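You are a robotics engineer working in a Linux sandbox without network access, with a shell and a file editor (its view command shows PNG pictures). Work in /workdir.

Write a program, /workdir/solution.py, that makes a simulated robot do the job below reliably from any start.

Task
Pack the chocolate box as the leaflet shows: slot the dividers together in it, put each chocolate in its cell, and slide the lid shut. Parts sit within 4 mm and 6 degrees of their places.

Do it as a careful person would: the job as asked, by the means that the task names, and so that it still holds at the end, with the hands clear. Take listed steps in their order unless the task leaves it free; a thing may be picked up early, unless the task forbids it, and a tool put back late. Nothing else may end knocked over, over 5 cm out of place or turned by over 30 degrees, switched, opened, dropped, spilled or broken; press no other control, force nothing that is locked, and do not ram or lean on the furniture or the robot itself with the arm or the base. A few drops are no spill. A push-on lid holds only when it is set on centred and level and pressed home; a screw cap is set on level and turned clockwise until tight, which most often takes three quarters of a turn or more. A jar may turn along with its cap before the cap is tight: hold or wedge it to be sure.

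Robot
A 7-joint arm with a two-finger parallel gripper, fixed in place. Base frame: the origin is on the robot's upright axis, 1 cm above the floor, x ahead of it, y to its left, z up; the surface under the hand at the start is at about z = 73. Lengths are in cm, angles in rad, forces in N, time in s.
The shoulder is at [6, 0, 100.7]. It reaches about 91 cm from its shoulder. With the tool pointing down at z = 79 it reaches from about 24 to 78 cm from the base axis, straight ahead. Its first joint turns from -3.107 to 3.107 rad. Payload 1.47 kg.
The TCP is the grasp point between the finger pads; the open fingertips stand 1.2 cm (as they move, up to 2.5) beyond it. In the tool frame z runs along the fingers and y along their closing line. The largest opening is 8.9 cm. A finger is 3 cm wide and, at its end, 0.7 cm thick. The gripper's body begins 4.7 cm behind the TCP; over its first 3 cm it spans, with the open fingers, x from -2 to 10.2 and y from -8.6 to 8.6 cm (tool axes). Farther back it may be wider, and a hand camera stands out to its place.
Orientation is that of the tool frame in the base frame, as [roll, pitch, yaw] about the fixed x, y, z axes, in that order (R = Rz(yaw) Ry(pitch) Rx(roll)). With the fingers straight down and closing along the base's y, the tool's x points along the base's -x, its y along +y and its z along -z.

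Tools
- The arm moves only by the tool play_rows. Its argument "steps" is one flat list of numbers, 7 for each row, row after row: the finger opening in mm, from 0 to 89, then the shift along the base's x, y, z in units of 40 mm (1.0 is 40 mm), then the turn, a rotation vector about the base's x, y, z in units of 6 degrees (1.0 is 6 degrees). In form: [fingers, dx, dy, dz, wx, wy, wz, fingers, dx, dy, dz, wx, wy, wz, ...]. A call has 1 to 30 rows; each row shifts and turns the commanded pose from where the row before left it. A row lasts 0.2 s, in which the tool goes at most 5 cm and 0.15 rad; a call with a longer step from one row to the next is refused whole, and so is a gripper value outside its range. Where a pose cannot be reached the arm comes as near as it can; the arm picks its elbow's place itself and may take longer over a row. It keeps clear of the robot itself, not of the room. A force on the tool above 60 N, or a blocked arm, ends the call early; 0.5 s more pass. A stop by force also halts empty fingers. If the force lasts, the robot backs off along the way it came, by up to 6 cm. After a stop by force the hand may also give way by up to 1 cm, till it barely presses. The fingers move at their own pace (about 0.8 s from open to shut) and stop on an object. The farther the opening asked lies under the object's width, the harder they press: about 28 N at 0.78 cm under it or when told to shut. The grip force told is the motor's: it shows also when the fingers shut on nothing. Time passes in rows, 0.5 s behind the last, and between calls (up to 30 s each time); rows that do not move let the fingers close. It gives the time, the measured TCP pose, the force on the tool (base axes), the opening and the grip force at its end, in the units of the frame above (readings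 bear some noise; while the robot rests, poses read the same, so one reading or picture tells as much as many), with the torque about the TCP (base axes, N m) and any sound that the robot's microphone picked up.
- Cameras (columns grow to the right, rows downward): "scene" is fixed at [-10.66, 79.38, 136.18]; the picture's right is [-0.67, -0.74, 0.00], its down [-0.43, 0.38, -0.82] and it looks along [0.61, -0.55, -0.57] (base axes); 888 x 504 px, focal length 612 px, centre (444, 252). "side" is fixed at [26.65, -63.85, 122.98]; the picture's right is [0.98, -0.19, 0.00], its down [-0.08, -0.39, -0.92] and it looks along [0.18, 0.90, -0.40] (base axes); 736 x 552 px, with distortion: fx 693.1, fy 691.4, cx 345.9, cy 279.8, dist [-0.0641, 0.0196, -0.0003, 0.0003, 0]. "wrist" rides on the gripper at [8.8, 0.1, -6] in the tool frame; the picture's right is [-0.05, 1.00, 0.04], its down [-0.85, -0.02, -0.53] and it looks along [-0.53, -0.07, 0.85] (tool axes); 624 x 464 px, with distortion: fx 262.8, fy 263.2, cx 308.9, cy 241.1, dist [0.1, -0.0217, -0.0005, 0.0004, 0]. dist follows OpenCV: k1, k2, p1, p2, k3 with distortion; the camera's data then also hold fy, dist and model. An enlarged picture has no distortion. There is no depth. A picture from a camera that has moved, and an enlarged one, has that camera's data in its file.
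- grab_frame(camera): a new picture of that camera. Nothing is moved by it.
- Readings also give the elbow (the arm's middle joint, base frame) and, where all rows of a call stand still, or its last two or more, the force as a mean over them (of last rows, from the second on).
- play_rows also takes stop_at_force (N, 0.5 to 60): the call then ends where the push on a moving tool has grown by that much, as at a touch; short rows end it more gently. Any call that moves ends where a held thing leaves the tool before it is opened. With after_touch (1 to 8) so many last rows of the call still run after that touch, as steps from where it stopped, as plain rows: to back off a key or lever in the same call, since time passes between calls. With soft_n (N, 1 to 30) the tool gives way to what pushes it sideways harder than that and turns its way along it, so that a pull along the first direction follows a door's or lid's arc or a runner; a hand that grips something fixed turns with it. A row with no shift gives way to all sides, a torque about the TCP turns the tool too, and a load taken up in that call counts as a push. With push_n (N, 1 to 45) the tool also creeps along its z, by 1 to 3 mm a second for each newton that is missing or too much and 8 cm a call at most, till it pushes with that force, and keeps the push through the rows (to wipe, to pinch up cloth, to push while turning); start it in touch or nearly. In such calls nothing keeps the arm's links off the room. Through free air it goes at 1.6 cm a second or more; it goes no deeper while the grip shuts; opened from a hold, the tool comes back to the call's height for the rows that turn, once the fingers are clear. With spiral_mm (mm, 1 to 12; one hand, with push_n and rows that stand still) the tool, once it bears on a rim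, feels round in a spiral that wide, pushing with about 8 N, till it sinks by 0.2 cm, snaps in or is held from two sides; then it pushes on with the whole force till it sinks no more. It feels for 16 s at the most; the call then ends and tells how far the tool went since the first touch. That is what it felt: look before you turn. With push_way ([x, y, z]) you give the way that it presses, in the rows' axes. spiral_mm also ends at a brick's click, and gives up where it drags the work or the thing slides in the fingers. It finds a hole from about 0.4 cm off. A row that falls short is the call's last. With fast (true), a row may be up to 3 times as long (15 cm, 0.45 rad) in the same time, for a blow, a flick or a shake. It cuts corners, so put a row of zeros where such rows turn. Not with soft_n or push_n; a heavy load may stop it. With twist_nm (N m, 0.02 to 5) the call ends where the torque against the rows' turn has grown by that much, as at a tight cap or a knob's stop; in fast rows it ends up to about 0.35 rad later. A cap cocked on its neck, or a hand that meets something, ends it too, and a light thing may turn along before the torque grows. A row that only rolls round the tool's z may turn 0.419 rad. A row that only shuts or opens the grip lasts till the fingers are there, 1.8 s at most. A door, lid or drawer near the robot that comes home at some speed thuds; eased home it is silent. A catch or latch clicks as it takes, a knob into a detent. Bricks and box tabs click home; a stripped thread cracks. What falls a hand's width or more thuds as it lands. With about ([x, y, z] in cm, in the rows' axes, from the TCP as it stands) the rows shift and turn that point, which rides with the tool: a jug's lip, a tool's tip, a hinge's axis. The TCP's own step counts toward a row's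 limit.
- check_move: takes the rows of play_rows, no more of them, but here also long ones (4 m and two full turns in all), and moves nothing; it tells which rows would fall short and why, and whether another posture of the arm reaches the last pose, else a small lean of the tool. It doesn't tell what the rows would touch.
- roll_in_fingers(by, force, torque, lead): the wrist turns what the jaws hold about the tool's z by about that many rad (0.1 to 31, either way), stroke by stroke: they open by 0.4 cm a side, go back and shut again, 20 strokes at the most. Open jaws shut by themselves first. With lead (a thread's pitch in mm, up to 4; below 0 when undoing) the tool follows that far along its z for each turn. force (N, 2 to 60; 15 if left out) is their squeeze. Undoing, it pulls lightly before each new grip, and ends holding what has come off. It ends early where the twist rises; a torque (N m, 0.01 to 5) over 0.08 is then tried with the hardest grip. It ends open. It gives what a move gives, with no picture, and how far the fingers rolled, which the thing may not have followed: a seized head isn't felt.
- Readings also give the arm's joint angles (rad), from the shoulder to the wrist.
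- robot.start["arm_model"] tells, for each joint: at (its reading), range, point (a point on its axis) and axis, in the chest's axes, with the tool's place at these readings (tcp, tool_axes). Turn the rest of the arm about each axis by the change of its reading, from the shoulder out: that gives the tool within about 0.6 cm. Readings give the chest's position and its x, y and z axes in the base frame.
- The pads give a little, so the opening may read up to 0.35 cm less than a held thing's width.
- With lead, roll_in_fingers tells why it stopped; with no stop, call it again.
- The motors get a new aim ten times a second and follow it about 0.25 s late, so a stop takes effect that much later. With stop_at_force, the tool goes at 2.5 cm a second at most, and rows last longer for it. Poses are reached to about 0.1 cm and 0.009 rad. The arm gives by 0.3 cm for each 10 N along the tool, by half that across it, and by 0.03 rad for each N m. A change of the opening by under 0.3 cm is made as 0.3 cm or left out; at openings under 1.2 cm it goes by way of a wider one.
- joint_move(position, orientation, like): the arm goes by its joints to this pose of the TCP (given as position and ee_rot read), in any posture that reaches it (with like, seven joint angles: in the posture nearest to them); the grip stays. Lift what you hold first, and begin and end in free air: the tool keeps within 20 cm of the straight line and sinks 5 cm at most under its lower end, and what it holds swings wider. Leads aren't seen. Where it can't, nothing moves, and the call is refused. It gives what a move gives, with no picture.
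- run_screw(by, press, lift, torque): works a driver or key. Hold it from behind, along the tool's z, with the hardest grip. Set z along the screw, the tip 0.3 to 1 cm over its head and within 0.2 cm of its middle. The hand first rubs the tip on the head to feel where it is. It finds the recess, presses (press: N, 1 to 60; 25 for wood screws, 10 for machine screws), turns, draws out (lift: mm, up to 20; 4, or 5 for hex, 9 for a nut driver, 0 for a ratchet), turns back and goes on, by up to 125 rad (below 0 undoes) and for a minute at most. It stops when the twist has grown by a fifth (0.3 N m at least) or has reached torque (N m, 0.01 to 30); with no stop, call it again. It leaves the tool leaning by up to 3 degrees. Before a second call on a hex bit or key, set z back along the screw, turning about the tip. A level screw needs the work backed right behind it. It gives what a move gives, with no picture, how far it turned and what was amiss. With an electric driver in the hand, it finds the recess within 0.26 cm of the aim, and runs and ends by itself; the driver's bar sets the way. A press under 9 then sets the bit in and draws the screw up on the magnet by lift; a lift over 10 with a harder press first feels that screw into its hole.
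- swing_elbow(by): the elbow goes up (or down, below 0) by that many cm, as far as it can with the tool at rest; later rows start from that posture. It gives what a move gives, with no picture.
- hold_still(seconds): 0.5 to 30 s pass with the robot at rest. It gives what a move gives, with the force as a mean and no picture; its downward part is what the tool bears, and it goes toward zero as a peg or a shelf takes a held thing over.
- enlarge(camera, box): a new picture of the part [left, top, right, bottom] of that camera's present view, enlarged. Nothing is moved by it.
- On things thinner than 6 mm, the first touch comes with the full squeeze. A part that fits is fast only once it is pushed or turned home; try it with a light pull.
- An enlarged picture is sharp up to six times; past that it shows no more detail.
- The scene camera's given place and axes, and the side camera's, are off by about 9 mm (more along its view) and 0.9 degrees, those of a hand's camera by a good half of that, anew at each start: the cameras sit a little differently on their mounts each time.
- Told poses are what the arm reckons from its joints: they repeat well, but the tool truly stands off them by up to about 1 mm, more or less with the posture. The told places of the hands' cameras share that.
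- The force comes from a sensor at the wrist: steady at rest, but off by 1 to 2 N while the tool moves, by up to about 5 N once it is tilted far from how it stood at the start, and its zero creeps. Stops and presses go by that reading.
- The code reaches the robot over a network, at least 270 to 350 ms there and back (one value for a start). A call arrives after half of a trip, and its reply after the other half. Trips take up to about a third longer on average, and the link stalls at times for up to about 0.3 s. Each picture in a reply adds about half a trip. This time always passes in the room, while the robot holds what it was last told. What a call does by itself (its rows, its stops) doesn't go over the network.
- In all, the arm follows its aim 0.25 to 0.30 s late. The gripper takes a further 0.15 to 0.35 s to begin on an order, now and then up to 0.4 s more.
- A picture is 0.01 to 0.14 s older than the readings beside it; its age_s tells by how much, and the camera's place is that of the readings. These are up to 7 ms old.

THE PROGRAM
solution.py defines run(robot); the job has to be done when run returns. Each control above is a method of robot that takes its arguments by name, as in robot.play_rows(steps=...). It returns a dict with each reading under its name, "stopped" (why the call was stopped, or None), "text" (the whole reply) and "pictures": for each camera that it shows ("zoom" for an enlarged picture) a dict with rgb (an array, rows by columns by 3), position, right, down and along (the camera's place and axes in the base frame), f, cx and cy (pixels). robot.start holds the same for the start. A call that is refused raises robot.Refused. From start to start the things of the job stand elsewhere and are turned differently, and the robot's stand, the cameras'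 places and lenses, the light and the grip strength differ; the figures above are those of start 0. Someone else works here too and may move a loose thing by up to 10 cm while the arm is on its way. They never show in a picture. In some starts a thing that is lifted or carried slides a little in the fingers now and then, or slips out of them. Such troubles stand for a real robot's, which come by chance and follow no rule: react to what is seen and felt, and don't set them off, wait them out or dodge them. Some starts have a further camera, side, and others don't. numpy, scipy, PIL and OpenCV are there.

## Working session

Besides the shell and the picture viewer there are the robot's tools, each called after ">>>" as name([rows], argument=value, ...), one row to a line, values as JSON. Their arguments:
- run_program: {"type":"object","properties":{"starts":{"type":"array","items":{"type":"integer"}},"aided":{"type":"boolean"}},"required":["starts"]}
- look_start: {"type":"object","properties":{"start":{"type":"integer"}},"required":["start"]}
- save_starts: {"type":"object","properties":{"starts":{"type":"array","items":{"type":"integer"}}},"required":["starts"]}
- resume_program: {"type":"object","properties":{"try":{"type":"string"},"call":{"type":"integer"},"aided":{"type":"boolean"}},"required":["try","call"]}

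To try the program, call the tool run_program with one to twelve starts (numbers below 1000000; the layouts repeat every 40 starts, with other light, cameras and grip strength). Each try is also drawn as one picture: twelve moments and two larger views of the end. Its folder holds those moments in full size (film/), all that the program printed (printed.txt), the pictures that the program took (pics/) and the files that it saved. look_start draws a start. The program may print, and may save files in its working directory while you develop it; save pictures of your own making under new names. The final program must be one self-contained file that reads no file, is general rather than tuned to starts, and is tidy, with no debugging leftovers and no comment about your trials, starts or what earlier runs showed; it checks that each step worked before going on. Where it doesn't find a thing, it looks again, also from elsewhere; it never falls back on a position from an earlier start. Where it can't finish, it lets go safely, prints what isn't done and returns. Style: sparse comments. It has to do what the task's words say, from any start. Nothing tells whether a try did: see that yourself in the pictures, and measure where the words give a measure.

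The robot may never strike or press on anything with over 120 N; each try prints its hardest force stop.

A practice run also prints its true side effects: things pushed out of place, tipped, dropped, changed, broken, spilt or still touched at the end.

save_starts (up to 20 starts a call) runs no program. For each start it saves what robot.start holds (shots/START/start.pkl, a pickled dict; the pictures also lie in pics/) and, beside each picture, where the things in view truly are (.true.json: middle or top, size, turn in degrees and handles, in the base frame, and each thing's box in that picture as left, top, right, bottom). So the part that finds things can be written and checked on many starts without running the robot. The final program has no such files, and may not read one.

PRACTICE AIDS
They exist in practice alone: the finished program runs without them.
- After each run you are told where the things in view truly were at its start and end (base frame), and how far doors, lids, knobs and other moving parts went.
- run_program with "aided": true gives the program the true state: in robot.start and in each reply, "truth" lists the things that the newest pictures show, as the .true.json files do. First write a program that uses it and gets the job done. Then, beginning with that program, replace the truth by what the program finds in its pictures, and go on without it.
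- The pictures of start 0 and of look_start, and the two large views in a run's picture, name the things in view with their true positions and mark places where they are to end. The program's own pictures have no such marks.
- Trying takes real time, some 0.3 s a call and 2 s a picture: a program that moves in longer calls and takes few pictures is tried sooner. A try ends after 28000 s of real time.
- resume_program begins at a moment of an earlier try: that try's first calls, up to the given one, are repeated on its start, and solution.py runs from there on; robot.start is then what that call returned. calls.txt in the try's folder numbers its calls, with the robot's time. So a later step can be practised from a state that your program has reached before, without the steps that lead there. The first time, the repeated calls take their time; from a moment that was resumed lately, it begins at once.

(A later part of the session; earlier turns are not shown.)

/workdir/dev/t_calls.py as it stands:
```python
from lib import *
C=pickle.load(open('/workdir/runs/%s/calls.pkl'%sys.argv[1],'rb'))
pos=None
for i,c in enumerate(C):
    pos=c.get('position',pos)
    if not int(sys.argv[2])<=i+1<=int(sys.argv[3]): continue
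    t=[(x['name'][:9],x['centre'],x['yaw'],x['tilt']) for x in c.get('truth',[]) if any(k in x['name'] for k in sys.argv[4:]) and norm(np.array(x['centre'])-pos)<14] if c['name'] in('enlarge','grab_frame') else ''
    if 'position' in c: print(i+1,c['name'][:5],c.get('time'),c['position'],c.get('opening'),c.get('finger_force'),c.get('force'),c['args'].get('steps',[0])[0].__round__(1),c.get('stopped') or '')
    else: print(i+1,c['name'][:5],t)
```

>>> run_program(starts=[3,54,55,56,57,58,59,60,61,63,64,65], aided=true)

```text
start 3: the program ran to its end; ended at 772 s after 388 calls; force stops 0; side effects: none; picture: runs/042_start3/film.png
truly, at the start (base frame, cm): chocolate box middle [36.4, 55.0, 75.2], turned -125.0 degrees; long divider middle [15.1, 70.7, 74.4], turned 34.0 degrees; short divider middle [21.4, 68.9, 74.9], turned -143.0 degrees; short divider middle [24.3, 65.2, 74.9], turned -144.0 degrees; short divider middle [24.6, 62.6, 74.9], turned -142.0 degrees; dark chocolate truffle middle [43.0, 29.0, 74.9], turned 148.0 degrees; gold foil praline middle [35.2, 34.5, 75.0], turned 59.0 degrees; white chocolate praline middle [39.7, 32.1, 74.6], turned 180.0 degrees; red foil praline middle [48.1, 23.2, 74.7], turned -14.0 degrees; white chocolate praline middle [49.0, 32.2, 74.6], turned -116.0 degrees; red foil praline middle [52.2, 28.8, 74.7], turned 100.0 degrees; dark chocolate truffle middle [45.3, 35.6, 74.9], turned -49.0 degrees; gold foil praline middle [38.7, 38.1, 75.0], turned -15.0 degrees; sliding lid middle [64.6, 35.3, 75.0], turned -37.0 degrees; chocolate platter middle [44.4, 30.8, 73.3], turned -45.0 degrees
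truly, at the end (base frame, cm): chocolate box middle [36.9, 55.5, 75.2], turned -124.0 degrees; long divider middle [36.9, 55.5, 74.8], turned 56.0 degrees; short divider middle [34.5, 52.0, 74.8], turned 145.0 degrees; short divider middle [39.4, 59.1, 74.8], turned -34.0 degrees; short divider middle [36.9, 55.5, 74.8], turned 145.0 degrees; dark chocolate truffle middle [33.9, 55.0, 74.7], turned 129.0 degrees; gold foil praline middle [31.4, 51.5, 74.9], turned 12.0 degrees; white chocolate praline middle [38.7, 62.3, 74.5], turned -122.0 degrees; red foil praline middle [35.0, 48.9, 74.6], turned 59.0 degrees; white chocolate praline middle [37.6, 52.4, 74.5], turned -137.0 degrees; red foil praline middle [36.5, 58.6, 74.6], turned 39.0 degrees; dark chocolate truffle middle [42.3, 59.7, 74.7], turned -39.0 degrees; gold foil praline middle [40.0, 56.0, 74.9], turned -96.0 degrees; sliding lid middle [36.6, 55.3, 77.5], turned -124.0 degrees; chocolate platter middle [44.4, 30.8, 73.3], turned -45.0 degrees; divider block middle [23.3, 66.6, 73.7], turned -54.0 degrees
0 troubles; The box is packed and its lid is shut.

start 54: the program ran to its end; ended at 783 s after 424 calls; force stops 0; side effects: none; picture: runs/042_start54/film.png
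truly, at the start (base frame, cm): chocolate box middle [28.4, 43.4, 75.8], turned -91.0 degrees; long divider middle [12.2, 65.9, 75.5], turned 34.0 degrees; short divider middle [15.1, 61.6, 75.5], turned -145.0 degrees; short divider middle [17.1, 58.8, 75.5], turned -145.0 degrees; short divider middle [19.1, 55.9, 75.5], turned -145.0 degrees; dark chocolate truffle middle [51.1, 38.8, 75.4], turned -58.0 degrees; gold foil praline middle [64.3, 37.7, 75.6], turned 64.0 degrees; white chocolate praline middle [64.2, 42.1, 75.2], turned -60.0 degrees; red foil praline middle [69.7, 38.0, 75.3], turned -139.0 degrees; white chocolate praline middle [56.8, 45.1, 75.2], turned 116.0 degrees; red foil praline middle [67.1, 45.6, 75.3], turned -68.0 degrees; dark chocolate truffle middle [52.4, 46.2, 75.4], turned 169.0 degrees; gold foil praline middle [56.1, 37.9, 75.6], turned -144.0 degrees; sliding lid middle [42.6, 25.9, 75.8], turned 19.0 degrees; lid rest middle [45.1, 26.6, 74.3], turned -8.0 degrees; chocolate platter middle [60.5, 40.9, 73.9], turned -2.0 degrees
truly, at the end (base frame, cm): chocolate box middle [28.4, 44.6, 75.8], turned -80.0 degrees; long divider middle [28.4, 44.6, 75.4], turned 100.0 degrees; short divider middle [28.4, 44.7, 75.4], turned -170.0 degrees; short divider middle [29.1, 40.4, 75.4], turned -170.0 degrees; short divider middle [27.6, 48.9, 75.4], turned -170.0 degrees; dark chocolate truffle middle [26.5, 42.1, 75.3], turned -97.0 degrees; gold foil praline middle [27.4, 37.9, 75.5], turned -154.0 degrees; white chocolate praline middle [25.2, 50.6, 75.1], turned 54.0 degrees; red foil praline middle [31.5, 38.7, 75.2], turned 155.0 degrees; white chocolate praline middle [30.9, 42.9, 75.1], turned 112.0 degrees; red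 foil praline middle [25.9, 46.5, 75.2], turned -89.0 degrees; dark chocolate truffle middle [29.5, 51.3, 75.3], turned 179.0 degrees; gold foil praline middle [30.2, 47.1, 75.5], turned -167.0 degrees; sliding lid middle [28.4, 44.3, 78.0], turned -80.0 degrees; lid rest middle [45.1, 26.6, 74.3], turned -8.0 degrees; divider block middle [16.1, 60.2, 74.3], turned -55.0 degrees
0 troubles; The box is packed and its lid is shut.

start 55: the program ran to its end; ended at 817 s after 422 calls; force stops 0; side effects: none; picture: runs/042_start55/film.png
truly, at the start (base frame, cm): chocolate box middle [33.6, 43.7, 77.1], turned 29.0 degrees; long divider middle [7.1, 65.1, 76.8], turned 49.0 degrees; short divider middle [11.7, 61.5, 76.8], turned -140.0 degrees; short divider middle [14.0, 58.7, 76.8], turned -140.0 degrees; short divider middle [16.4, 55.9, 76.8], turned 40.0 degrees; dark chocolate truffle middle [46.7, 16.9, 76.7], turned -19.0 degrees; gold foil praline middle [46.7, 7.1, 76.8], turned 120.0 degrees; white chocolate praline middle [42.0, 14.8, 76.4], turned -155.0 degrees; red foil praline middle [50.0, 4.4, 76.5], turned -175.0 degrees; white chocolate praline middle [39.9, 20.3, 76.4], turned 165.0 degrees; red foil praline middle [54.4, 4.6, 76.5], turned -16.0 degrees; dark chocolate truffle middle [45.9, 21.4, 76.7], turned 79.0 degrees; gold foil praline middle [51.6, 14.2, 76.8], turned 133.0 degrees; sliding lid middle [50.5, 33.5, 77.0], turned -12.0 degrees; chocolate platter middle [47.3, 12.5, 75.1], turned -56.0 degrees
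truly, at the end (base frame, cm): chocolate box middle [37.8, 45.8, 77.1], turned 150.0 degrees; long divider middle [37.7, 45.8, 76.7], turned 150.0 degrees; short divider middle [37.7, 45.8, 76.7], turned -120.0 degrees; short divider middle [41.6, 43.6, 76.7], turned -120.0 degrees; short divider middle [33.9, 48.0, 76.7], turned 60.0 degrees; dark chocolate truffle middle [37.0, 49.0, 76.6], turned 11.0 degrees; gold foil praline middle [32.9, 51.3, 76.7], turned -139.0 degrees; white chocolate praline middle [44.6, 44.6, 76.3], turned -156.0 degrees; red foil praline middle [40.6, 46.9, 76.4], turned -122.0 degrees; white chocolate praline middle [34.5, 45.1, 76.3], turned -162.0 degrees; red foil praline middle [30.8, 47.1, 76.4], turned 4.0 degrees; dark chocolate truffle middle [42.4, 40.5, 76.6], turned 143.0 degrees; gold foil praline middle [38.4, 43.0, 76.7], turned 175.0 degrees; sliding lid middle [37.5, 46.0, 79.4], turned 150.0 degrees; divider block middle [12.8, 60.2, 75.5], turned -49.0 degrees; lid rest middle [53.2, 33.7, 75.4], turned -67.0 degrees
0 troubles; The box is packed and its lid is shut.

start 56: the program ran to its end; ended at 779 s after 337 calls; force stops 0; side effects: none; picture: runs/042_start56/film.png
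truly, at the start (base frame, cm): chocolate box middle [35.7, 37.2, 75.7], turned 19.0 degrees; long divider middle [19.4, 60.4, 75.4], turned 13.0 degrees; short divider middle [18.6, 58.7, 75.4], turned -165.0 degrees; short divider middle [19.5, 55.2, 75.4], turned -165.0 degrees; short divider middle [20.0, 49.8, 75.4], turned -173.0 degrees; dark chocolate truffle middle [52.9, 7.0, 75.3], turned -33.0 degrees; gold foil praline middle [46.8, 10.1, 75.5], turned -31.0 degrees; white chocolate praline middle [56.9, 2.0, 75.1], turned -92.0 degrees; red foil praline middle [44.0, 16.7, 75.2], turned 134.0 degrees; white chocolate praline middle [54.2, 10.9, 75.1], turned -165.0 degrees; red foil praline middle [61.9, 6.7, 75.2], turned 60.0 degrees; dark chocolate truffle middle [49.1, 18.4, 75.3], turned -166.0 degrees; gold foil praline middle [52.1, 14.5, 75.5], turned 42.0 degrees; sliding lid middle [69.3, 19.1, 75.4], turned -160.0 degrees; chocolate platter middle [51.9, 11.0, 73.8], turned -43.0 degrees; lid rest middle [69.2, 17.8, 74.1], turned -64.0 degrees
truly, at the end (base frame, cm): chocolate box middle [35.7, 37.4, 75.7], turned -20.0 degrees; long divider middle [35.7, 37.4, 75.3], turned -20.0 degrees; short divider middle [39.9, 35.9, 75.3], turned 70.0 degrees; short divider middle [39.5, 49.7, 73.6], turned 61.0 degrees; short divider middle [35.7, 37.4, 75.3], turned 70.0 degrees; dark chocolate truffle middle [52.9, 7.0, 75.3], turned -33.0 degrees; gold foil praline middle [46.8, 10.1, 75.5], turned -31.0 degrees; white chocolate praline middle [56.9, 2.0, 75.1], turned -92.0 degrees; red foil praline middle [44.0, 16.7, 75.2], turned 134.0 degrees; white chocolate praline middle [54.2, 10.9, 75.1], turned -165.0 degrees; red foil praline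 middle [61.9, 6.7, 75.2], turned 60.0 degrees; dark chocolate truffle middle [49.1, 18.4, 75.3], turned -166.0 degrees; gold foil praline middle [52.1, 14.5, 75.5], turned 42.0 degrees; sliding lid middle [69.3, 19.1, 75.4], turned -160.0 degrees; chocolate platter middle [51.9, 11.0, 73.8], turned -43.0 degrees; divider block middle [19.1, 56.9, 74.2], turned -75.0 degrees
10 troubles; Not done from this step on. Short divider 3: it did not work after several attempts.

start 57: the program ran to its end; ended at 794 s after 419 calls; force stops 0; side effects: none; picture: runs/042_start57/film.png
truly, at the start (base frame, cm): chocolate box middle [54.6, 20.7, 75.5], turned -142.0 degrees; long divider middle [39.4, 57.5, 75.1], turned 10.0 degrees; short divider middle [41.3, 52.6, 75.1], turned -179.0 degrees; short divider middle [41.4, 49.1, 75.1], turned -179.0 degrees; short divider middle [41.4, 45.6, 75.1], turned -179.0 degrees; dark chocolate truffle middle [66.8, -9.1, 75.1], turned -87.0 degrees; gold foil praline middle [69.2, -1.2, 75.2], turned -65.0 degrees; white chocolate praline middle [70.1, -13.6, 74.9], turned -101.0 degrees; red foil praline middle [65.6, 3.5, 75.0], turned 29.0 degrees; white chocolate praline middle [61.4, 0.9, 74.9], turned 83.0 degrees; red foil praline middle [63.5, -14.6, 75.0], turned -143.0 degrees; dark chocolate truffle middle [61.2, -9.5, 75.1], turned -41.0 degrees; gold foil praline middle [62.6, -4.0, 75.2], turned -174.0 degrees; sliding lid middle [49.5, -6.7, 75.1], turned -168.0 degrees; lid rest middle [49.1, -4.9, 73.9], turned 102.0 degrees; chocolate platter middle [65.5, -4.8, 73.6], turned 101.0 degrees
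truly, at the end (base frame, cm): chocolate box middle [55.4, 21.4, 75.5], turned -122.0 degrees; long divider middle [55.4, 21.4, 75.0], turned 58.0 degrees; short divider middle [55.4, 21.5, 75.0], turned -32.0 degrees; short divider middle [53.2, 17.8, 75.0], turned 148.0 degrees; short divider middle [57.7, 25.1, 75.0], turned 148.0 degrees; dark chocolate truffle middle [52.5, 20.7, 74.9], turned -104.0 degrees; gold foil praline middle [58.5, 22.0, 75.1], turned -109.0 degrees; white chocolate praline middle [56.3, 18.4, 74.7], turned -111.0 degrees; red foil praline middle [54.8, 24.3, 74.8], turned 10.0 degrees; white chocolate praline middle [56.9, 27.9, 74.7], turned -4.0 degrees; red foil praline middle [53.9, 14.9, 74.8], turned -27.0 degrees; dark chocolate truffle middle [60.7, 25.6, 74.9], turned -24.0 degrees; gold foil praline middle [50.4, 17.2, 75.1], turned -172.0 degrees; sliding lid middle [55.2, 21.1, 77.6], turned -122.0 degrees; lid rest middle [49.1, -4.9, 73.9], turned 102.0 degrees; chocolate platter middle [65.5, -4.8, 73.6], turned 101.0 degrees
0 troubles; The box is packed and its lid is shut.

start 58: the program ran to its end; ended at 808 s after 425 calls; force stops 0; side effects: none; picture: runs/042_start58/film.png
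truly, at the start (base frame, cm): chocolate box middle [38.6, 44.5, 75.4], turned 113.0 degrees; long divider middle [13.7, 53.7, 75.1], turned 37.0 degrees; short divider middle [13.6, 52.5, 75.1], turned -139.0 degrees; short divider middle [15.2, 49.7, 75.1], turned -135.0 degrees; short divider middle [17.6, 47.6, 75.1], turned -142.0 degrees; dark chocolate truffle middle [43.4, 4.0, 75.0], turned 96.0 degrees; gold foil praline middle [49.0, 3.9, 75.2], turned 78.0 degrees; white chocolate praline middle [38.8, 13.1, 74.8], turned 37.0 degrees; red foil praline middle [33.4, 18.0, 74.9], turned -176.0 degrees; white chocolate praline middle [39.9, 21.9, 74.8], turned 27.0 degrees; red foil praline middle [41.7, 18.2, 74.9], turned 116.0 degrees; dark chocolate truffle middle [41.1, 8.9, 75.0], turned -28.0 degrees; gold foil praline middle [45.1, 11.2, 75.2], turned -22.0 degrees; sliding lid middle [57.7, 28.0, 75.0], turned -57.0 degrees; chocolate platter middle [41.7, 12.5, 73.5], turned -66.0 degrees; lid rest middle [64.5, 29.2, 73.8], turned -70.0 degrees
truly, at the end (base frame, cm): chocolate box middle [40.3, 43.0, 75.4], turned 143.0 degrees; long divider middle [40.3, 43.0, 75.0], turned 143.0 degrees; short divider middle [40.3, 43.0, 75.0], turned -127.0 degrees; short divider middle [36.9, 45.6, 75.0], turned -127.0 degrees; short divider middle [43.7, 40.4, 75.0], turned -127.0 degrees; dark chocolate truffle middle [44.0, 37.3, 74.9], turned -161.0 degrees; gold foil praline middle [40.7, 39.9, 75.1], turned 115.0 degrees; white chocolate praline middle [46.7, 40.8, 74.7], turned 32.0 degrees; red foil praline middle [43.4, 43.5, 74.8], turned -159.0 degrees; white chocolate praline middle [37.2, 42.6, 74.7], turned 60.0 degrees; red foil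 praline middle [33.9, 45.1, 74.8], turned 143.0 degrees; dark chocolate truffle middle [39.9, 46.0, 74.9], turned 45.0 degrees; gold foil praline middle [36.4, 48.6, 75.1], turned 47.0 degrees; sliding lid middle [40.0, 43.2, 77.6], turned 143.0 degrees; divider block middle [14.9, 49.8, 73.9], turned -49.0 degrees; chocolate box leaflet middle [52.9, 68.2, 87.6], turned -42.0 degrees
0 troubles; The box is packed and its lid is shut.

start 59: the program ran to its end; ended at 806 s after 413 calls; force stops 0; side effects: none; picture: runs/042_start59/film.png
truly, at the start (base frame, cm): chocolate box middle [25.7, 38.3, 76.7], turned 179.0 degrees; long divider middle [3.2, 58.9, 76.3], turned 52.0 degrees; short divider middle [4.1, 56.6, 76.3], turned -130.0 degrees; short divider middle [8.9, 54.4, 76.3], turned -134.0 degrees; short divider middle [9.7, 52.0, 76.3], turned -130.0 degrees; dark chocolate truffle middle [55.6, 19.5, 76.3], turned -20.0 degrees; gold foil praline middle [52.1, 16.7, 76.4], turned -89.0 degrees; white chocolate praline middle [42.8, 25.0, 76.0], turned -17.0 degrees; red foil praline middle [46.7, 20.5, 76.1], turned -105.0 degrees; white chocolate praline middle [50.0, 28.4, 76.0], turned 0.0 degrees; red foil praline middle [51.3, 22.9, 76.1], turned 175.0 degrees; dark chocolate truffle middle [41.4, 32.4, 76.3], turned 11.0 degrees; gold foil praline middle [46.2, 35.6, 76.4], turned -140.0 degrees; sliding lid middle [60.6, 42.2, 76.6], turned -29.0 degrees; divider block middle [5.5, 55.4, 75.2], turned -40.0 degrees
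truly, at the end (base frame, cm): chocolate box middle [33.8, 46.1, 76.7], turned 179.0 degrees; long divider middle [33.8, 46.1, 76.3], turned 179.0 degrees; short divider middle [29.4, 46.2, 76.3], turned -92.0 degrees; short divider middle [38.1, 46.0, 76.3], turned -91.0 degrees; short divider middle [33.8, 46.1, 76.3], turned -92.0 degrees; dark chocolate truffle middle [31.5, 48.4, 76.2], turned 52.0 degrees; gold foil praline middle [27.3, 48.5, 76.3], turned -63.0 degrees; white chocolate praline middle [40.4, 48.1, 75.9], turned -2.0 degrees; red foil praline middle [35.9, 48.2, 76.0], turned -47.0 degrees; white chocolate praline middle [31.5, 43.9, 75.9], turned 57.0 degrees; red foil praline middle [27.2, 44.0, 76.0], turned -173.0 degrees; dark chocolate truffle middle [40.2, 43.6, 76.2], turned 97.0 degrees; gold foil praline middle [35.8, 43.8, 76.3], turned -94.0 degrees; sliding lid middle [33.4, 46.1, 78.9], turned 178.0 degrees; chocolate platter middle [48.2, 26.0, 74.7], turned -56.0 degrees; chocolate box leaflet middle [37.8, 70.4, 88.3], turned -30.0 degrees
0 troubles; The box is packed and its lid is shut.

start 60: the program ran to its end; ended at 782 s after 397 calls; force stops 0; side effects: none; picture: runs/042_start60/film.png
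truly, at the start (base frame, cm): chocolate box middle [42.2, 43.8, 76.8], turned -69.0 degrees; long divider middle [28.7, 71.3, 76.5], turned 10.0 degrees; short divider middle [29.0, 65.6, 76.5], turned -163.0 degrees; short divider middle [30.1, 62.0, 76.5], turned -163.0 degrees; short divider middle [31.2, 58.4, 76.5], turned 17.0 degrees; dark chocolate truffle middle [52.0, 28.0, 76.4], turned -108.0 degrees; gold foil praline middle [62.5, 28.7, 76.6], turned 167.0 degrees; white chocolate praline middle [57.1, 26.2, 76.2], turned 132.0 degrees; red foil praline middle [66.2, 13.2, 76.3], turned 33.0 degrees; white chocolate praline middle [60.9, 21.1, 76.2], turned -44.0 degrees; red foil praline middle [68.8, 20.5, 76.3], turned -136.0 degrees; dark chocolate truffle middle [56.9, 30.9, 76.4], turned 170.0 degrees; gold foil praline middle [64.0, 24.2, 76.6], turned 99.0 degrees; sliding lid middle [81.2, 36.4, 76.7], turned 0.0 degrees; chocolate platter middle [61.7, 23.7, 74.8], turned -44.0 degrees
truly, at the end (base frame, cm): chocolate box middle [41.6, 45.1, 76.8], turned -69.0 degrees; long divider middle [41.6, 45.1, 76.4], turned 111.0 degrees; short divider middle [40.0, 49.3, 76.4], turned -159.0 degrees; short divider middle [43.2, 40.9, 76.4], turned -159.0 degrees; short divider middle [41.6, 45.1, 76.4], turned 21.0 degrees; dark chocolate truffle middle [41.4, 52.2, 76.3], turned -79.0 degrees; gold foil praline middle [43.0, 48.0, 76.4], turned 115.0 degrees; white chocolate praline middle [37.1, 50.4, 76.0], turned 84.0 degrees; red foil praline middle [46.2, 39.5, 76.1], turned 174.0 degrees; white chocolate praline middle [44.6, 44.1, 76.0], turned -39.0 degrees; red foil praline middle [38.7, 46.3, 76.1], turned -124.0 degrees;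 dark chocolate truffle middle [40.2, 42.1, 76.3], turned 125.0 degrees; gold foil praline middle [41.9, 37.9, 76.4], turned 141.0 degrees; sliding lid middle [41.7, 44.8, 79.1], turned -69.0 degrees; chocolate platter middle [59.5, 21.6, 74.8], turned -37.0 degrees; divider block middle [29.6, 63.6, 75.2], turned -73.0 degrees
0 troubles; The box is packed and its lid is shut.

start 61: the program ran to its end; ended at 773 s after 405 calls; force stops 0; side effects: none; picture: runs/042_start61/film.png
truly, at the start (base frame, cm): chocolate box middle [26.5, 44.7, 76.4], turned 34.0 degrees; long divider middle [7.8, 70.0, 76.1], turned 53.0 degrees; short divider middle [8.3, 69.3, 76.1], turned -123.0 degrees; short divider middle [10.7, 67.4, 76.1], turned -125.0 degrees; short divider middle [15.3, 63.7, 76.1], turned 56.0 degrees; dark chocolate truffle middle [53.5, 24.3, 76.0], turned 52.0 degrees; gold foil praline middle [48.8, 22.8, 76.2], turned -76.0 degrees; white chocolate praline middle [44.0, 24.6, 75.8], turned -76.0 degrees; red foil praline middle [52.4, 15.6, 75.9], turned -48.0 degrees; white chocolate praline middle [50.0, 30.9, 75.8], turned -43.0 degrees; red foil praline middle [56.1, 21.1, 75.9], turned -67.0 degrees; dark chocolate truffle middle [44.5, 35.9, 76.0], turned 79.0 degrees; gold foil praline middle [41.5, 31.8, 76.2], turned -4.0 degrees; sliding lid middle [60.9, 34.4, 76.4], turned 6.0 degrees; chocolate platter middle [49.2, 26.2, 74.5], turned -48.0 degrees; lid rest middle [60.9, 33.1, 74.8], turned -45.0 degrees
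truly, at the end (base frame, cm): chocolate box middle [25.5, 45.2, 76.4], turned -15.0 degrees; long divider middle [25.5, 45.2, 76.0], turned -15.0 degrees; short divider middle [21.2, 46.3, 76.0], turned -104.0 degrees; short divider middle [29.8, 44.0, 76.0], turned -105.0 degrees; short divider middle [25.5, 45.2, 76.0], turned 75.0 degrees; dark chocolate truffle middle [27.0, 42.4, 75.9], turned 159.0 degrees; gold foil praline middle [23.9, 48.0, 76.0], turned -34.0 degrees; white chocolate praline middle [28.3, 46.9, 75.6], turned -34.0 degrees; red foil praline middle [32.6, 45.7, 75.7], turned -35.0 degrees; white chocolate praline middle [18.7, 44.7, 75.6], turned -40.0 degrees; red foil praline middle [22.8, 43.6, 75.7], turned -23.0 degrees; dark chocolate truffle middle [19.6, 49.1, 75.9], turned 158.0 degrees; gold foil praline middle [31.4, 41.3, 76.0], turned 72.0 degrees; sliding lid middle [25.8, 45.0, 78.7], turned -15.0 degrees; chocolate platter middle [49.2, 26.2, 74.5], turned -48.0 degrees; chocolate box leaflet middle [52.4, 64.6, 86.6], turned -45.0 degrees
0 troubles; The box is packed and its lid is shut.

start 63: the program ran to its end; ended at 1219 s after 608 calls; force stops 0; side effects: none; picture: runs/042_start63/film.png
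truly, at the start (base frame, cm): chocolate box middle [31.3, 46.3, 76.3], turned 123.0 degrees; long divider middle [8.0, 67.6, 76.0], turned 50.0 degrees; short divider middle [7.9, 64.8, 76.0], turned -141.0 degrees; short divider middle [10.2, 61.8, 76.0], turned -141.0 degrees; short divider middle [11.2, 60.0, 76.0], turned -144.0 degrees; dark chocolate truffle middle [55.6, 21.9, 75.9], turned 36.0 degrees; gold foil praline middle [51.4, 32.0, 76.0], turned -104.0 degrees; white chocolate praline middle [50.9, 26.2, 75.6], turned -89.0 degrees; red foil praline middle [60.1, 20.2, 75.7], turned -94.0 degrees; white chocolate praline middle [55.6, 32.2, 75.6], turned -116.0 degrees; red foil praline middle [47.1, 30.6, 75.7], turned -88.0 degrees; dark chocolate truffle middle [64.1, 24.0, 75.9], turned 164.0 degrees; gold foil praline middle [58.8, 25.6, 76.0], turned -136.0 degrees; sliding lid middle [61.6, 49.6, 76.2], turned -51.0 degrees; divider block middle [9.1, 63.3, 74.7], turned -51.0 degrees
truly, at the end (base frame, cm): chocolate box middle [42.4, 37.1, 76.7], turned 139.0 degrees; long divider middle [42.4, 37.1, 76.2], turned 139.0 degrees; short divider middle [38.9, 40.0, 76.1], turned -130.0 degrees; short divider middle [42.4, 37.1, 76.2], turned -131.0 degrees; short divider middle [45.8, 34.1, 76.4], turned 50.0 degrees; dark chocolate truffle middle [46.1, 31.0, 76.4], turned 99.0 degrees; gold foil praline middle [38.7, 43.3, 76.0], turned -23.0 degrees; white chocolate praline middle [39.2, 36.8, 75.8], turned -68.0 degrees; red foil praline middle [35.7, 39.7, 75.7], turned -103.0 degrees; white chocolate praline middle [49.1, 34.5, 76.2], turned -140.0 degrees; red foil praline middle [45.7, 37.4, 76.1], turned -68.0 degrees;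 dark chocolate truffle middle [42.3, 40.3, 76.1], turned -177.0 degrees; gold foil praline middle [42.6, 34.0, 76.4], turned -117.0 degrees; sliding lid middle [30.9, 46.9, 78.3], turned 139.0 degrees; chocolate platter middle [55.9, 26.2, 74.3], turned -37.0 degrees
12 troubles; Not done from this step on. The lid: it did not work after several attempts.

start 64: the program ran to its end; ended at 820 s after 443 calls; force stops 0; side effects: none; picture: runs/042_start64/film.png
truly, at the start (base frame, cm): chocolate box middle [41.6, 51.9, 75.6], turned -107.0 degrees; long divider middle [22.6, 73.1, 75.3], turned 40.0 degrees; short divider middle [24.8, 69.8, 75.3], turned -147.0 degrees; short divider middle [26.3, 68.5, 75.3], turned -141.0 degrees; short divider middle [26.4, 65.6, 75.3], turned -140.0 degrees; dark chocolate truffle middle [43.4, 26.1, 75.2], turned -157.0 degrees; gold foil praline middle [54.1, 20.4, 75.4], turned -63.0 degrees; white chocolate praline middle [51.4, 23.7, 75.0], turned -63.0 degrees; red foil praline middle [60.0, 25.0, 75.1], turned -141.0 degrees; white chocolate praline middle [55.7, 26.9, 75.0], turned 51.0 degrees; red foil praline middle [58.6, 15.5, 75.1], turned -138.0 degrees; dark chocolate truffle middle [50.5, 29.4, 75.2], turned -56.0 degrees; gold foil praline middle [63.4, 20.8, 75.4], turned 40.0 degrees; sliding lid middle [62.9, 37.6, 75.6], turned -48.0 degrees; chocolate platter middle [54.9, 23.9, 73.7], turned -33.0 degrees; lid rest middle [65.0, 38.7, 74.0], turned -22.0 degrees
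truly, at the end (base frame, cm): chocolate box middle [42.5, 53.6, 75.6], turned -107.0 degrees; long divider middle [42.4, 53.6, 75.2], turned 73.0 degrees; short divider middle [43.7, 57.8, 75.2], turned 163.0 degrees; short divider middle [41.2, 49.5, 75.2], turned 163.0 degrees; short divider middle [42.4, 53.6, 75.2], turned 163.0 degrees; dark chocolate truffle middle [39.7, 51.9, 75.1], turned 160.0 degrees; gold foil praline middle [38.5, 48.0, 75.2], turned -38.0 degrees; white chocolate praline middle [42.2, 60.2, 74.9], turned -162.0 degrees; red foil praline middle [41.0, 56.3, 75.0], turned 163.0 degrees; white chocolate praline middle [44.1, 50.8, 74.9], turned 19.0 degrees; red foil praline middle [42.5, 46.6, 75.0], turned -34.0 degrees; dark chocolate truffle middle [46.5, 59.3, 75.1], turned -12.0 degrees; gold foil praline middle [45.3, 55.0, 75.2], turned 11.0 degrees; sliding lid middle [42.3, 53.3, 77.8], turned -107.0 degrees; divider block middle [25.3, 69.8, 74.1], turned -52.0 degrees; chocolate box leaflet middle [63.5, 71.6, 86.9], turned -35.0 degrees
1 troubles; The box is packed and its lid is shut.

start 65: the program ran to its end; ended at 774 s after 409 calls; force stops 0; side effects: none; picture: runs/042_start65/film.png
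truly, at the start (base frame, cm): chocolate box middle [37.9, 40.7, 75.9], turned 58.0 degrees; long divider middle [26.4, 66.6, 75.0], turned 11.0 degrees; short divider middle [30.4, 58.5, 75.6], turned -152.0 degrees; short divider middle [30.3, 54.8, 75.6], turned -162.0 degrees; short divider middle [31.7, 53.0, 75.6], turned -157.0 degrees; dark chocolate truffle middle [60.3, 7.3, 75.5], turned -178.0 degrees; gold foil praline middle [50.7, 24.8, 75.6], turned -71.0 degrees; white chocolate praline middle [62.8, 14.3, 75.3], turned 129.0 degrees; red foil praline middle [57.6, 21.1, 75.4], turned -172.0 degrees; white chocolate praline middle [48.5, 20.4, 75.3], turned -26.0 degrees; red foil praline middle [52.5, 15.9, 75.4], turned 51.0 degrees; dark chocolate truffle middle [53.2, 11.7, 75.5], turned 33.0 degrees; gold foil praline middle [57.6, 15.9, 75.6], turned -49.0 degrees; sliding lid middle [67.7, 36.4, 75.7], turned -63.0 degrees; chocolate platter middle [56.0, 16.4, 74.0], turned -51.0 degrees
truly, at the end (base frame, cm): chocolate box middle [38.7, 38.3, 75.9], turned 127.0 degrees; long divider middle [38.7, 38.3, 75.5], turned 127.0 degrees; short divider middle [36.0, 41.8, 75.5], turned -143.0 degrees; short divider middle [38.7, 38.3, 75.5], turned -143.0 degrees; short divider middle [41.4, 34.8, 75.5], turned -143.0 degrees; dark chocolate truffle middle [40.8, 31.7, 75.4], turned -107.0 degrees; gold foil praline middle [38.2, 35.2, 75.5], turned -72.0 degrees; white chocolate praline middle [35.5, 38.7, 75.2], turned 138.0 degrees; red foil praline middle [32.9, 42.3, 75.3], turned 175.0 degrees; white chocolate praline middle [44.5, 34.5, 75.2], turned -65.0 degrees; red foil praline middle [41.8, 37.9, 75.3], turned 73.0 degrees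; dark chocolate truffle middle [39.1, 41.6, 75.4], turned 10.0 degrees; gold foil praline middle [36.5, 44.9, 75.5], turned 11.0 degrees; sliding lid middle [38.5, 38.6, 78.2], turned 127.0 degrees; divider block middle [29.6, 58.1, 74.4], turned -67.0 degrees; chocolate box leaflet middle [53.2, 69.8, 88.0], turned -49.0 degrees
0 troubles; The box is packed and its lid is shut.
```

```bash
cd /workdir/dev && export OMP_NUM_THREADS=1 OPENBLAS_NUM_THREADS=1 && python judge.py 042 3; echo; grep -v "aligned\|^#[0-9]* box [01]\| lower \| at \[" ../runs/042_start56/notes.txt | cut -c1-150 | awk '/Short divider 2 1/{f=1} f' | head -48
```

```text
042_start3 OK  div 0.11/0 choc 0.25/0 lid 0.15/0
042_start54 OK  div 0.13/0 choc 0.19/0 lid 0.05/0
042_start55 OK  div 0.11/0 choc 0.36/0 lid 0.05/0
     #2 !! unwind [2.66 -1.75 -0.36 1.92 -1.48 2.71 -3.06]
042_start56 BAD div 4.44/0 choc 36.89/0 lid 38.04/40
     #115 !! Short divider 2: the part slipped out of the fingers.
     #171 dragged [3.54 -1.85 0.000] [-1.90 0.60 5.10] None
     #171 !! Short divider 3: the divider had to be moved clear.
042_start57 OK  div 0.14/0 choc 0.25/0 lid 0.11/0
042_start58 OK  div 0.04/0 choc 0.12/0 lid 0.06/0
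042_start59 OK  div 0.07/0 choc 0.18/0 lid 0.10/1
042_start60 OK  div 0.04/0 choc 0.28/0 lid 0.03/0
     #332 dragged [-10.80 -5.24 -0.000] [1.60 1.10 2.70] None
042_start61 OK  div 0.07/0 choc 0.27/0 lid 0.12/0
042_start63 BAD div 0.19/2 choc 0.34/2 lid 14.81/4
     #157 !! Short divider 3: the fingers did not get hold of the part.
     #176 !! Short divider 3: the divider had to be moved clear.
     #197 !! Short divider 3: the fingers did not get hold of the part.
042_start64 OK  div 0.11/0 choc 0.31/0 lid 0.11/0
     #68 !! Short divider 1: the part slipped out of the fingers.
     #132 blocked [0.015 -0.02 2.23] [-0.40 0.30 2.20]
042_start65 OK  div 0.06/0 choc 0.19/0 lid 0.06/0
     #2 !! unwind [2.39 -1.66 -0.59 1.79 -1.54 2.49 -3.06]

#156 Short divider 2 1.00 0.04 0.002
#162 dividers 0 [[8.90 [28.67 53.60 73.79] -0.016 -0.02]]
#168 examined [[8.90 [28.71 53.73 73.78] 0.02 0.001]]
#171 dragged [3.54 -1.85 0.000] [-1.90 0.60 5.10] None
#171 !! Short divider 3: the divider had to be moved clear.
#175 Short divider 3 0.11 1.79 0.003
#182 dividers 0 [[8.90 [32.06 52.03 73.83] -0.017 -0.03]]
#190 examined [[8.90 [32.08 52.13 73.77] -0.009 -0.000]]
#194 dragged [3.54 -1.86 0.000] [-1.40 1.30 3.90] None
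#194 !! Short divider 3: the divider had to be moved clear.
#198 Short divider 3 0.11 1.75 0.000
#204 dividers 0 [[8.90 [35.44 50.49 73.87] 0.014 -0.020]]
#210 examined [[8.90 [35.51 50.59 73.76] -0.008 0.001]]
#214 dragged [3.81 1.22 0.000] [-1.00 0.50 1.80] None
#214 !! Short divider 3: the divider had to be moved clear.
#218 Short divider 3 0.12 1.76 0.000
#224 dividers 0 [[8.90 [39.14 51.73 73.79] 0.03 -0.018]]
#230 examined [[8.90 [39.19 51.81 73.75] -0.017 0.001]]
#234 dragged [3.54 -1.85 0.000] [-1.10 0.90 3.00] None
#234 !! Short divider 3: the divider had to be moved clear.
#238 Short divider 3 0.11 1.77 0.001
#244 dividers 0 [[17.85 [36.00 36.78 75.56] 0.86 0.001] [8.90 [42.58 49.98 73.85] 0.02 -0.02]]
#250 examined [[8.90 [42.68 50.07 73.74] -0.004 -0.001]]
#254 dragged [-3.53 1.88 0.000] [0.50 -0.90 4.80] None
#254 !! Short divider 3: the divider had to be moved clear.
#258 Short divider 3 0.10 1.74 0.001
#264 dividers 0 [[17.85 [35.99 36.78 75.52] 0.86 0.003] [8.90 [39.45 51.85 73.88] 0.014 -0.015]]
#270 examined [[8.90 [39.53 51.98 73.72] 0.005 -0.000]]
#274 dragged [-3.83 -1.16 0.000] [0.90 0.30 3.80] None
#274 !! Short divider 3: the divider had to be moved clear.
#278 Short divider 3 0.11 1.75 0.000
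#284 dividers 0 [[17.85 [35.99 36.78 75.52] 0.86 0.002] [8.90 [36.04 50.95 73.83] 0.012 -0.02]]
#290 examined [[8.90 [36.10 51.06 73.73] -0.006 -0.000]]
#294 dragged [3.52 -1.89 0.000] [-1.80 0.40 4.10] None
#294 !! Short divider 3: the divider had to be moved clear.
#298 Short divider 3 0.11 1.77 0.003
#304 dividers 0 [[8.90 [39.32 49.39 73.83] 0.02 -0.02] [17.85 [35.53 36.95 75.47] 0.86 0.004]]
#310 examined [[8.90 [39.40 49.47 73.78] -0.007 -0.001]]
#314 dragged [-3.53 1.88 0.000] [-0.10 -0.70 3.90] None
#314 !! Short divider 3: the divider had to be moved clear.
#317 Short divider 3 0.10 1.75 0.003
#323 dividers 0 [[8.90 [36.19 51.24 73.83] 0.015 -0.02]]
#329 examined [[8.90 [36.22 51.33 73.82] 0.03 -0.002]]
#333 dragged [3.53 -1.88 0.000] [-1.20 0.80 3.20] None
#333 !! Short divider 3: the divider had to be moved clear.
#337 Short divider 3 0.11 1.76 0.001
#337 !! Not done from this step on. Short divider 3: it did not work after several attempts.
```

```bash
cd /workdir/dev && grep -n "moving box" ../runs/042_start63/notes.txt; grep -v "aligned\|^#[0-9]* box [01]\| lower \| tip " ../runs/042_start63/notes.txt | cut -c1-150 | awk '/Chocolate 8/{f=1} f' | head -60
```

```text
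5:#28 moving box [-0.06 -0.18 -0.04] 20.05 0.70
#453 Chocolate 8 (white) 1.00 True [0.002 0.015 0.000]
#457 lid 0.99
#457 lid grip 4.93 9.00 0 0.21
#459 hover 0.87
#462 took 5.21 4.93 27.50 [-0.000 -0.06 -0.03]
#464 !! The lid: the part slipped out of the fingers.
#464 at [29.76 56.25 86.52] 998.00 stopped in row 30: the held thing left the tool; the commanded pose is now the measured one
#467 lid at 0.002 0.56
#471 lid 0.95
#471 lid grip 1.18 0.000 0 0.16
#474 hover 0.92
#477 took 1.40 1.18 27.70 [0.001 0.02 0.009]
#481 lid in hand 1 2 1.00 [0.04 -0.13 0.08] [0.001 0.003 0.008]
#483 lid in hand 2 2 1.00 [-0.04 0.06 -0.11] [-0.002 -0.005 -0.003]
#490 lid in hand 1 2 1.00 [0.019 -0.13 0.12] [-0.004 0.005 0.005]
#492 lid in hand 2 2 0.99 [-0.013 0.12 -0.18] [0.002 -0.006 -0.005]
#511 shoved 0.87 [-0.70 -0.16 0.000] 0.97
#514 lowered -1.00
#518 shoved 0.95 [-1.15 0.18 0.000] -1.42
#522 shoved 0.98 [-1.81 0.29 0.000] -2.49
#526 shoved 0.96 [-0.46 -0.015 0.000] -0.53
#530 lid at 0.42 12.94
#534 pushed [-0.40 0.40 -0.80] None
#540 box searched 0.72 [7.73 -6.70 -0.07]
#544 box searched 0.89 [-0.31 0.25 0.000]
#548 box searched 0.91 [-0.04 0.016 0.000]
#548 !! The lid: the box has gone out of sight.
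#548 at [38.43 31.93 113.53] 1132.30 None
#552 box searched 0.77 [0.06 -0.04 0.000]
#556 box searched 0.90 [-0.05 0.012 0.000]
#560 box searched 0.90 [0.019 0.02 0.000]
#560 !! The lid: the box has gone out of sight.
#560 at [38.30 31.85 113.58] 1149.40 None
#564 box searched 0.78 [0.05 -0.03 0.000]
#568 box searched 0.90 [-0.09 0.05 0.000]
#572 box searched 0.93 [0.018 -0.02 0.000]
#572 !! The lid: the box has gone out of sight.
#572 at [38.24 31.89 113.44] 1166.50 None
#576 box searched 0.73 [0.05 -0.02 0.000]
#580 box searched 0.91 [-0.07 0.03 0.000]
#584 box searched 0.91 [-0.009 0.02 0.000]
#584 !! The lid: the box has gone out of sight.
#584 at [38.28 31.93 113.58] 1183.80 None
#588 box searched 0.82 [0.08 -0.05 0.000]
#592 box searched 0.92 [-0.05 -0.000 0.000]
#596 box searched 0.93 [-0.014 0.03 0.000]
#596 !! The lid: the box has gone out of sight.
#596 at [38.30 31.92 113.52] 1200.90 None
#600 box searched 0.77 [0.06 -0.03 0.000]
#604 box searched 0.87 [-0.007 0.002 0.000]
#608 box searched 0.91 [-0.04 0.03 0.000]
#608 !! The lid: the box has gone out of sight.
#608 at [38.38 31.86 113.51] 1218.20 None
#608 !! Not done from this step on. The lid: it did not work after several attempts.
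```

View /workdir/runs/042_start63/film.png

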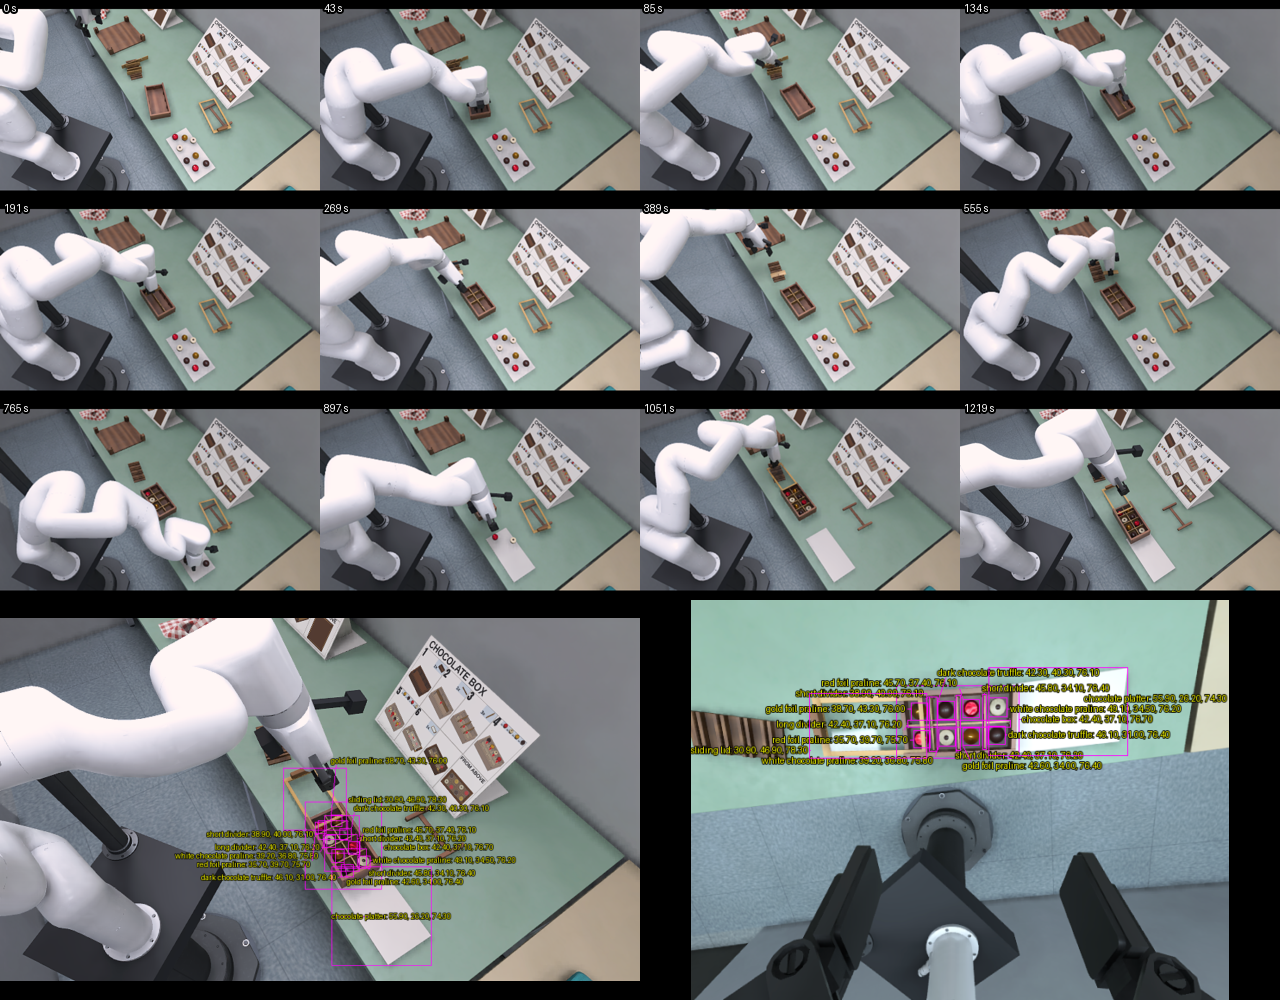

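```bash
cd /workdir/dev && python t_calls.py 042_start63 505 536; grep " tip " ../runs/042_start63/notes.txt
```

```text
505 play_ 1062.2 [9.24, 62.77, 82.51] 1.4 27.9 [-0.5, 0.5, -1.4] 0.0 
506 play_ 1063.7 [9.22, 62.75, 80.88] 1.4 28.1 [-0.3, 0.4, -1.8] 0.0 
507 play_ 1065.1 [9.28, 62.74, 80.97] 1.4 27.8 [-0.1, 0.4, -1.5] 0.0 
508 hold_ 1066.8 [9.28, 62.75, 80.94] 1.4 27.8 [-0.1, 0.4, -1.5] 0 
509 play_ 1069.0 [10.86, 61.6, 80.94] 1.4 28.2 [-0.6, 0.7, -2.2] 0.0 
510 enlar []
511 enlar []
512 hold_ 1072.0 [10.89, 61.62, 80.91] 1.4 28.2 [-0.6, 0.4, -2.4] 0 
513 hold_ 1073.7 [10.89, 61.62, 80.91] 1.4 27.8 [-0.6, 0.5, -2.5] 0 
514 play_ 1074.9 [10.92, 61.55, 80.79] 1.4 28.3 [-0.4, 0.4, -1.2] 0.0 
515 hold_ 1076.5 [10.91, 61.55, 80.79] 1.4 27.4 [-0.4, 0.2, -1.1] 0 
516 play_ 1078.4 [12.68, 60.4, 80.79] 1.4 27.6 [-0.8, 1.4, 1.6] 0.0 
517 enlar []
518 enlar []
519 hold_ 1081.5 [12.7, 60.39, 80.76] 1.4 27.6 [-0.4, 0.8, 1.4] 0 
520 play_ 1083.5 [14.73, 59.44, 80.79] 1.4 27.6 [-1.4, 0.5, 1.2] 0.0 
521 enlar []
522 enlar []
523 hold_ 1086.6 [14.73, 59.43, 80.77] 1.4 28.2 [-0.5, 0.1, 0.9] 0 
524 play_ 1088.7 [17.0, 58.71, 80.88] 1.4 28.5 [-0.6, 0.5, 0.8] 0.0 
525 enlar []
526 enlar []
527 play_ 1091.6 [16.96, 58.56, 80.84] 2.52 0.1 [-0.1, 0.4, -0.5] 24.8 
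528 play_ 1093.6 [16.93, 58.63, 84.48] 8.89 0.1 [-0.1, 0.5, -0.6] 89.0 
529 play_ 1096.5 [27.2, 42.29, 98.07] 8.89 0.0 [0.3, 0.3, -1.2] 89.0 
530 enlar []
531 play_ 1100.0 [18.09, 57.45, 84.46] 2.76 0.0 [-0.5, 0.1, -0.5] 27.8 
532 play_ 1102.3 [18.14, 57.49, 81.36] 2.76 0.5 [-1.1, 1.0, 1.3] 27.8 
533 play_ 1109.2 [26.31, 50.82, 81.2] 2.76 0.1 [-0.5, 0.4, 0.0] 27.8 
534 play_ 1112.5 [29.38, 48.27, 81.26] 2.76 0.1 [-0.4, 0.4, -0.8] 27.8 
535 play_ 1113.7 [28.95, 48.57, 81.25] 2.76 0.0 [-0.6, 0.5, -0.7] 27.8 
536 play_ 1115.7 [28.93, 48.64, 84.45] 8.89 0.1 [-0.5, 0.5, -0.5] 89.0 
#497 tip 0.33 -0.10
#499 tip 0.08 0.30
#501 tip 0.03 0.50
#503 tip -0.08 3.10
#505 tip error 0.07
```

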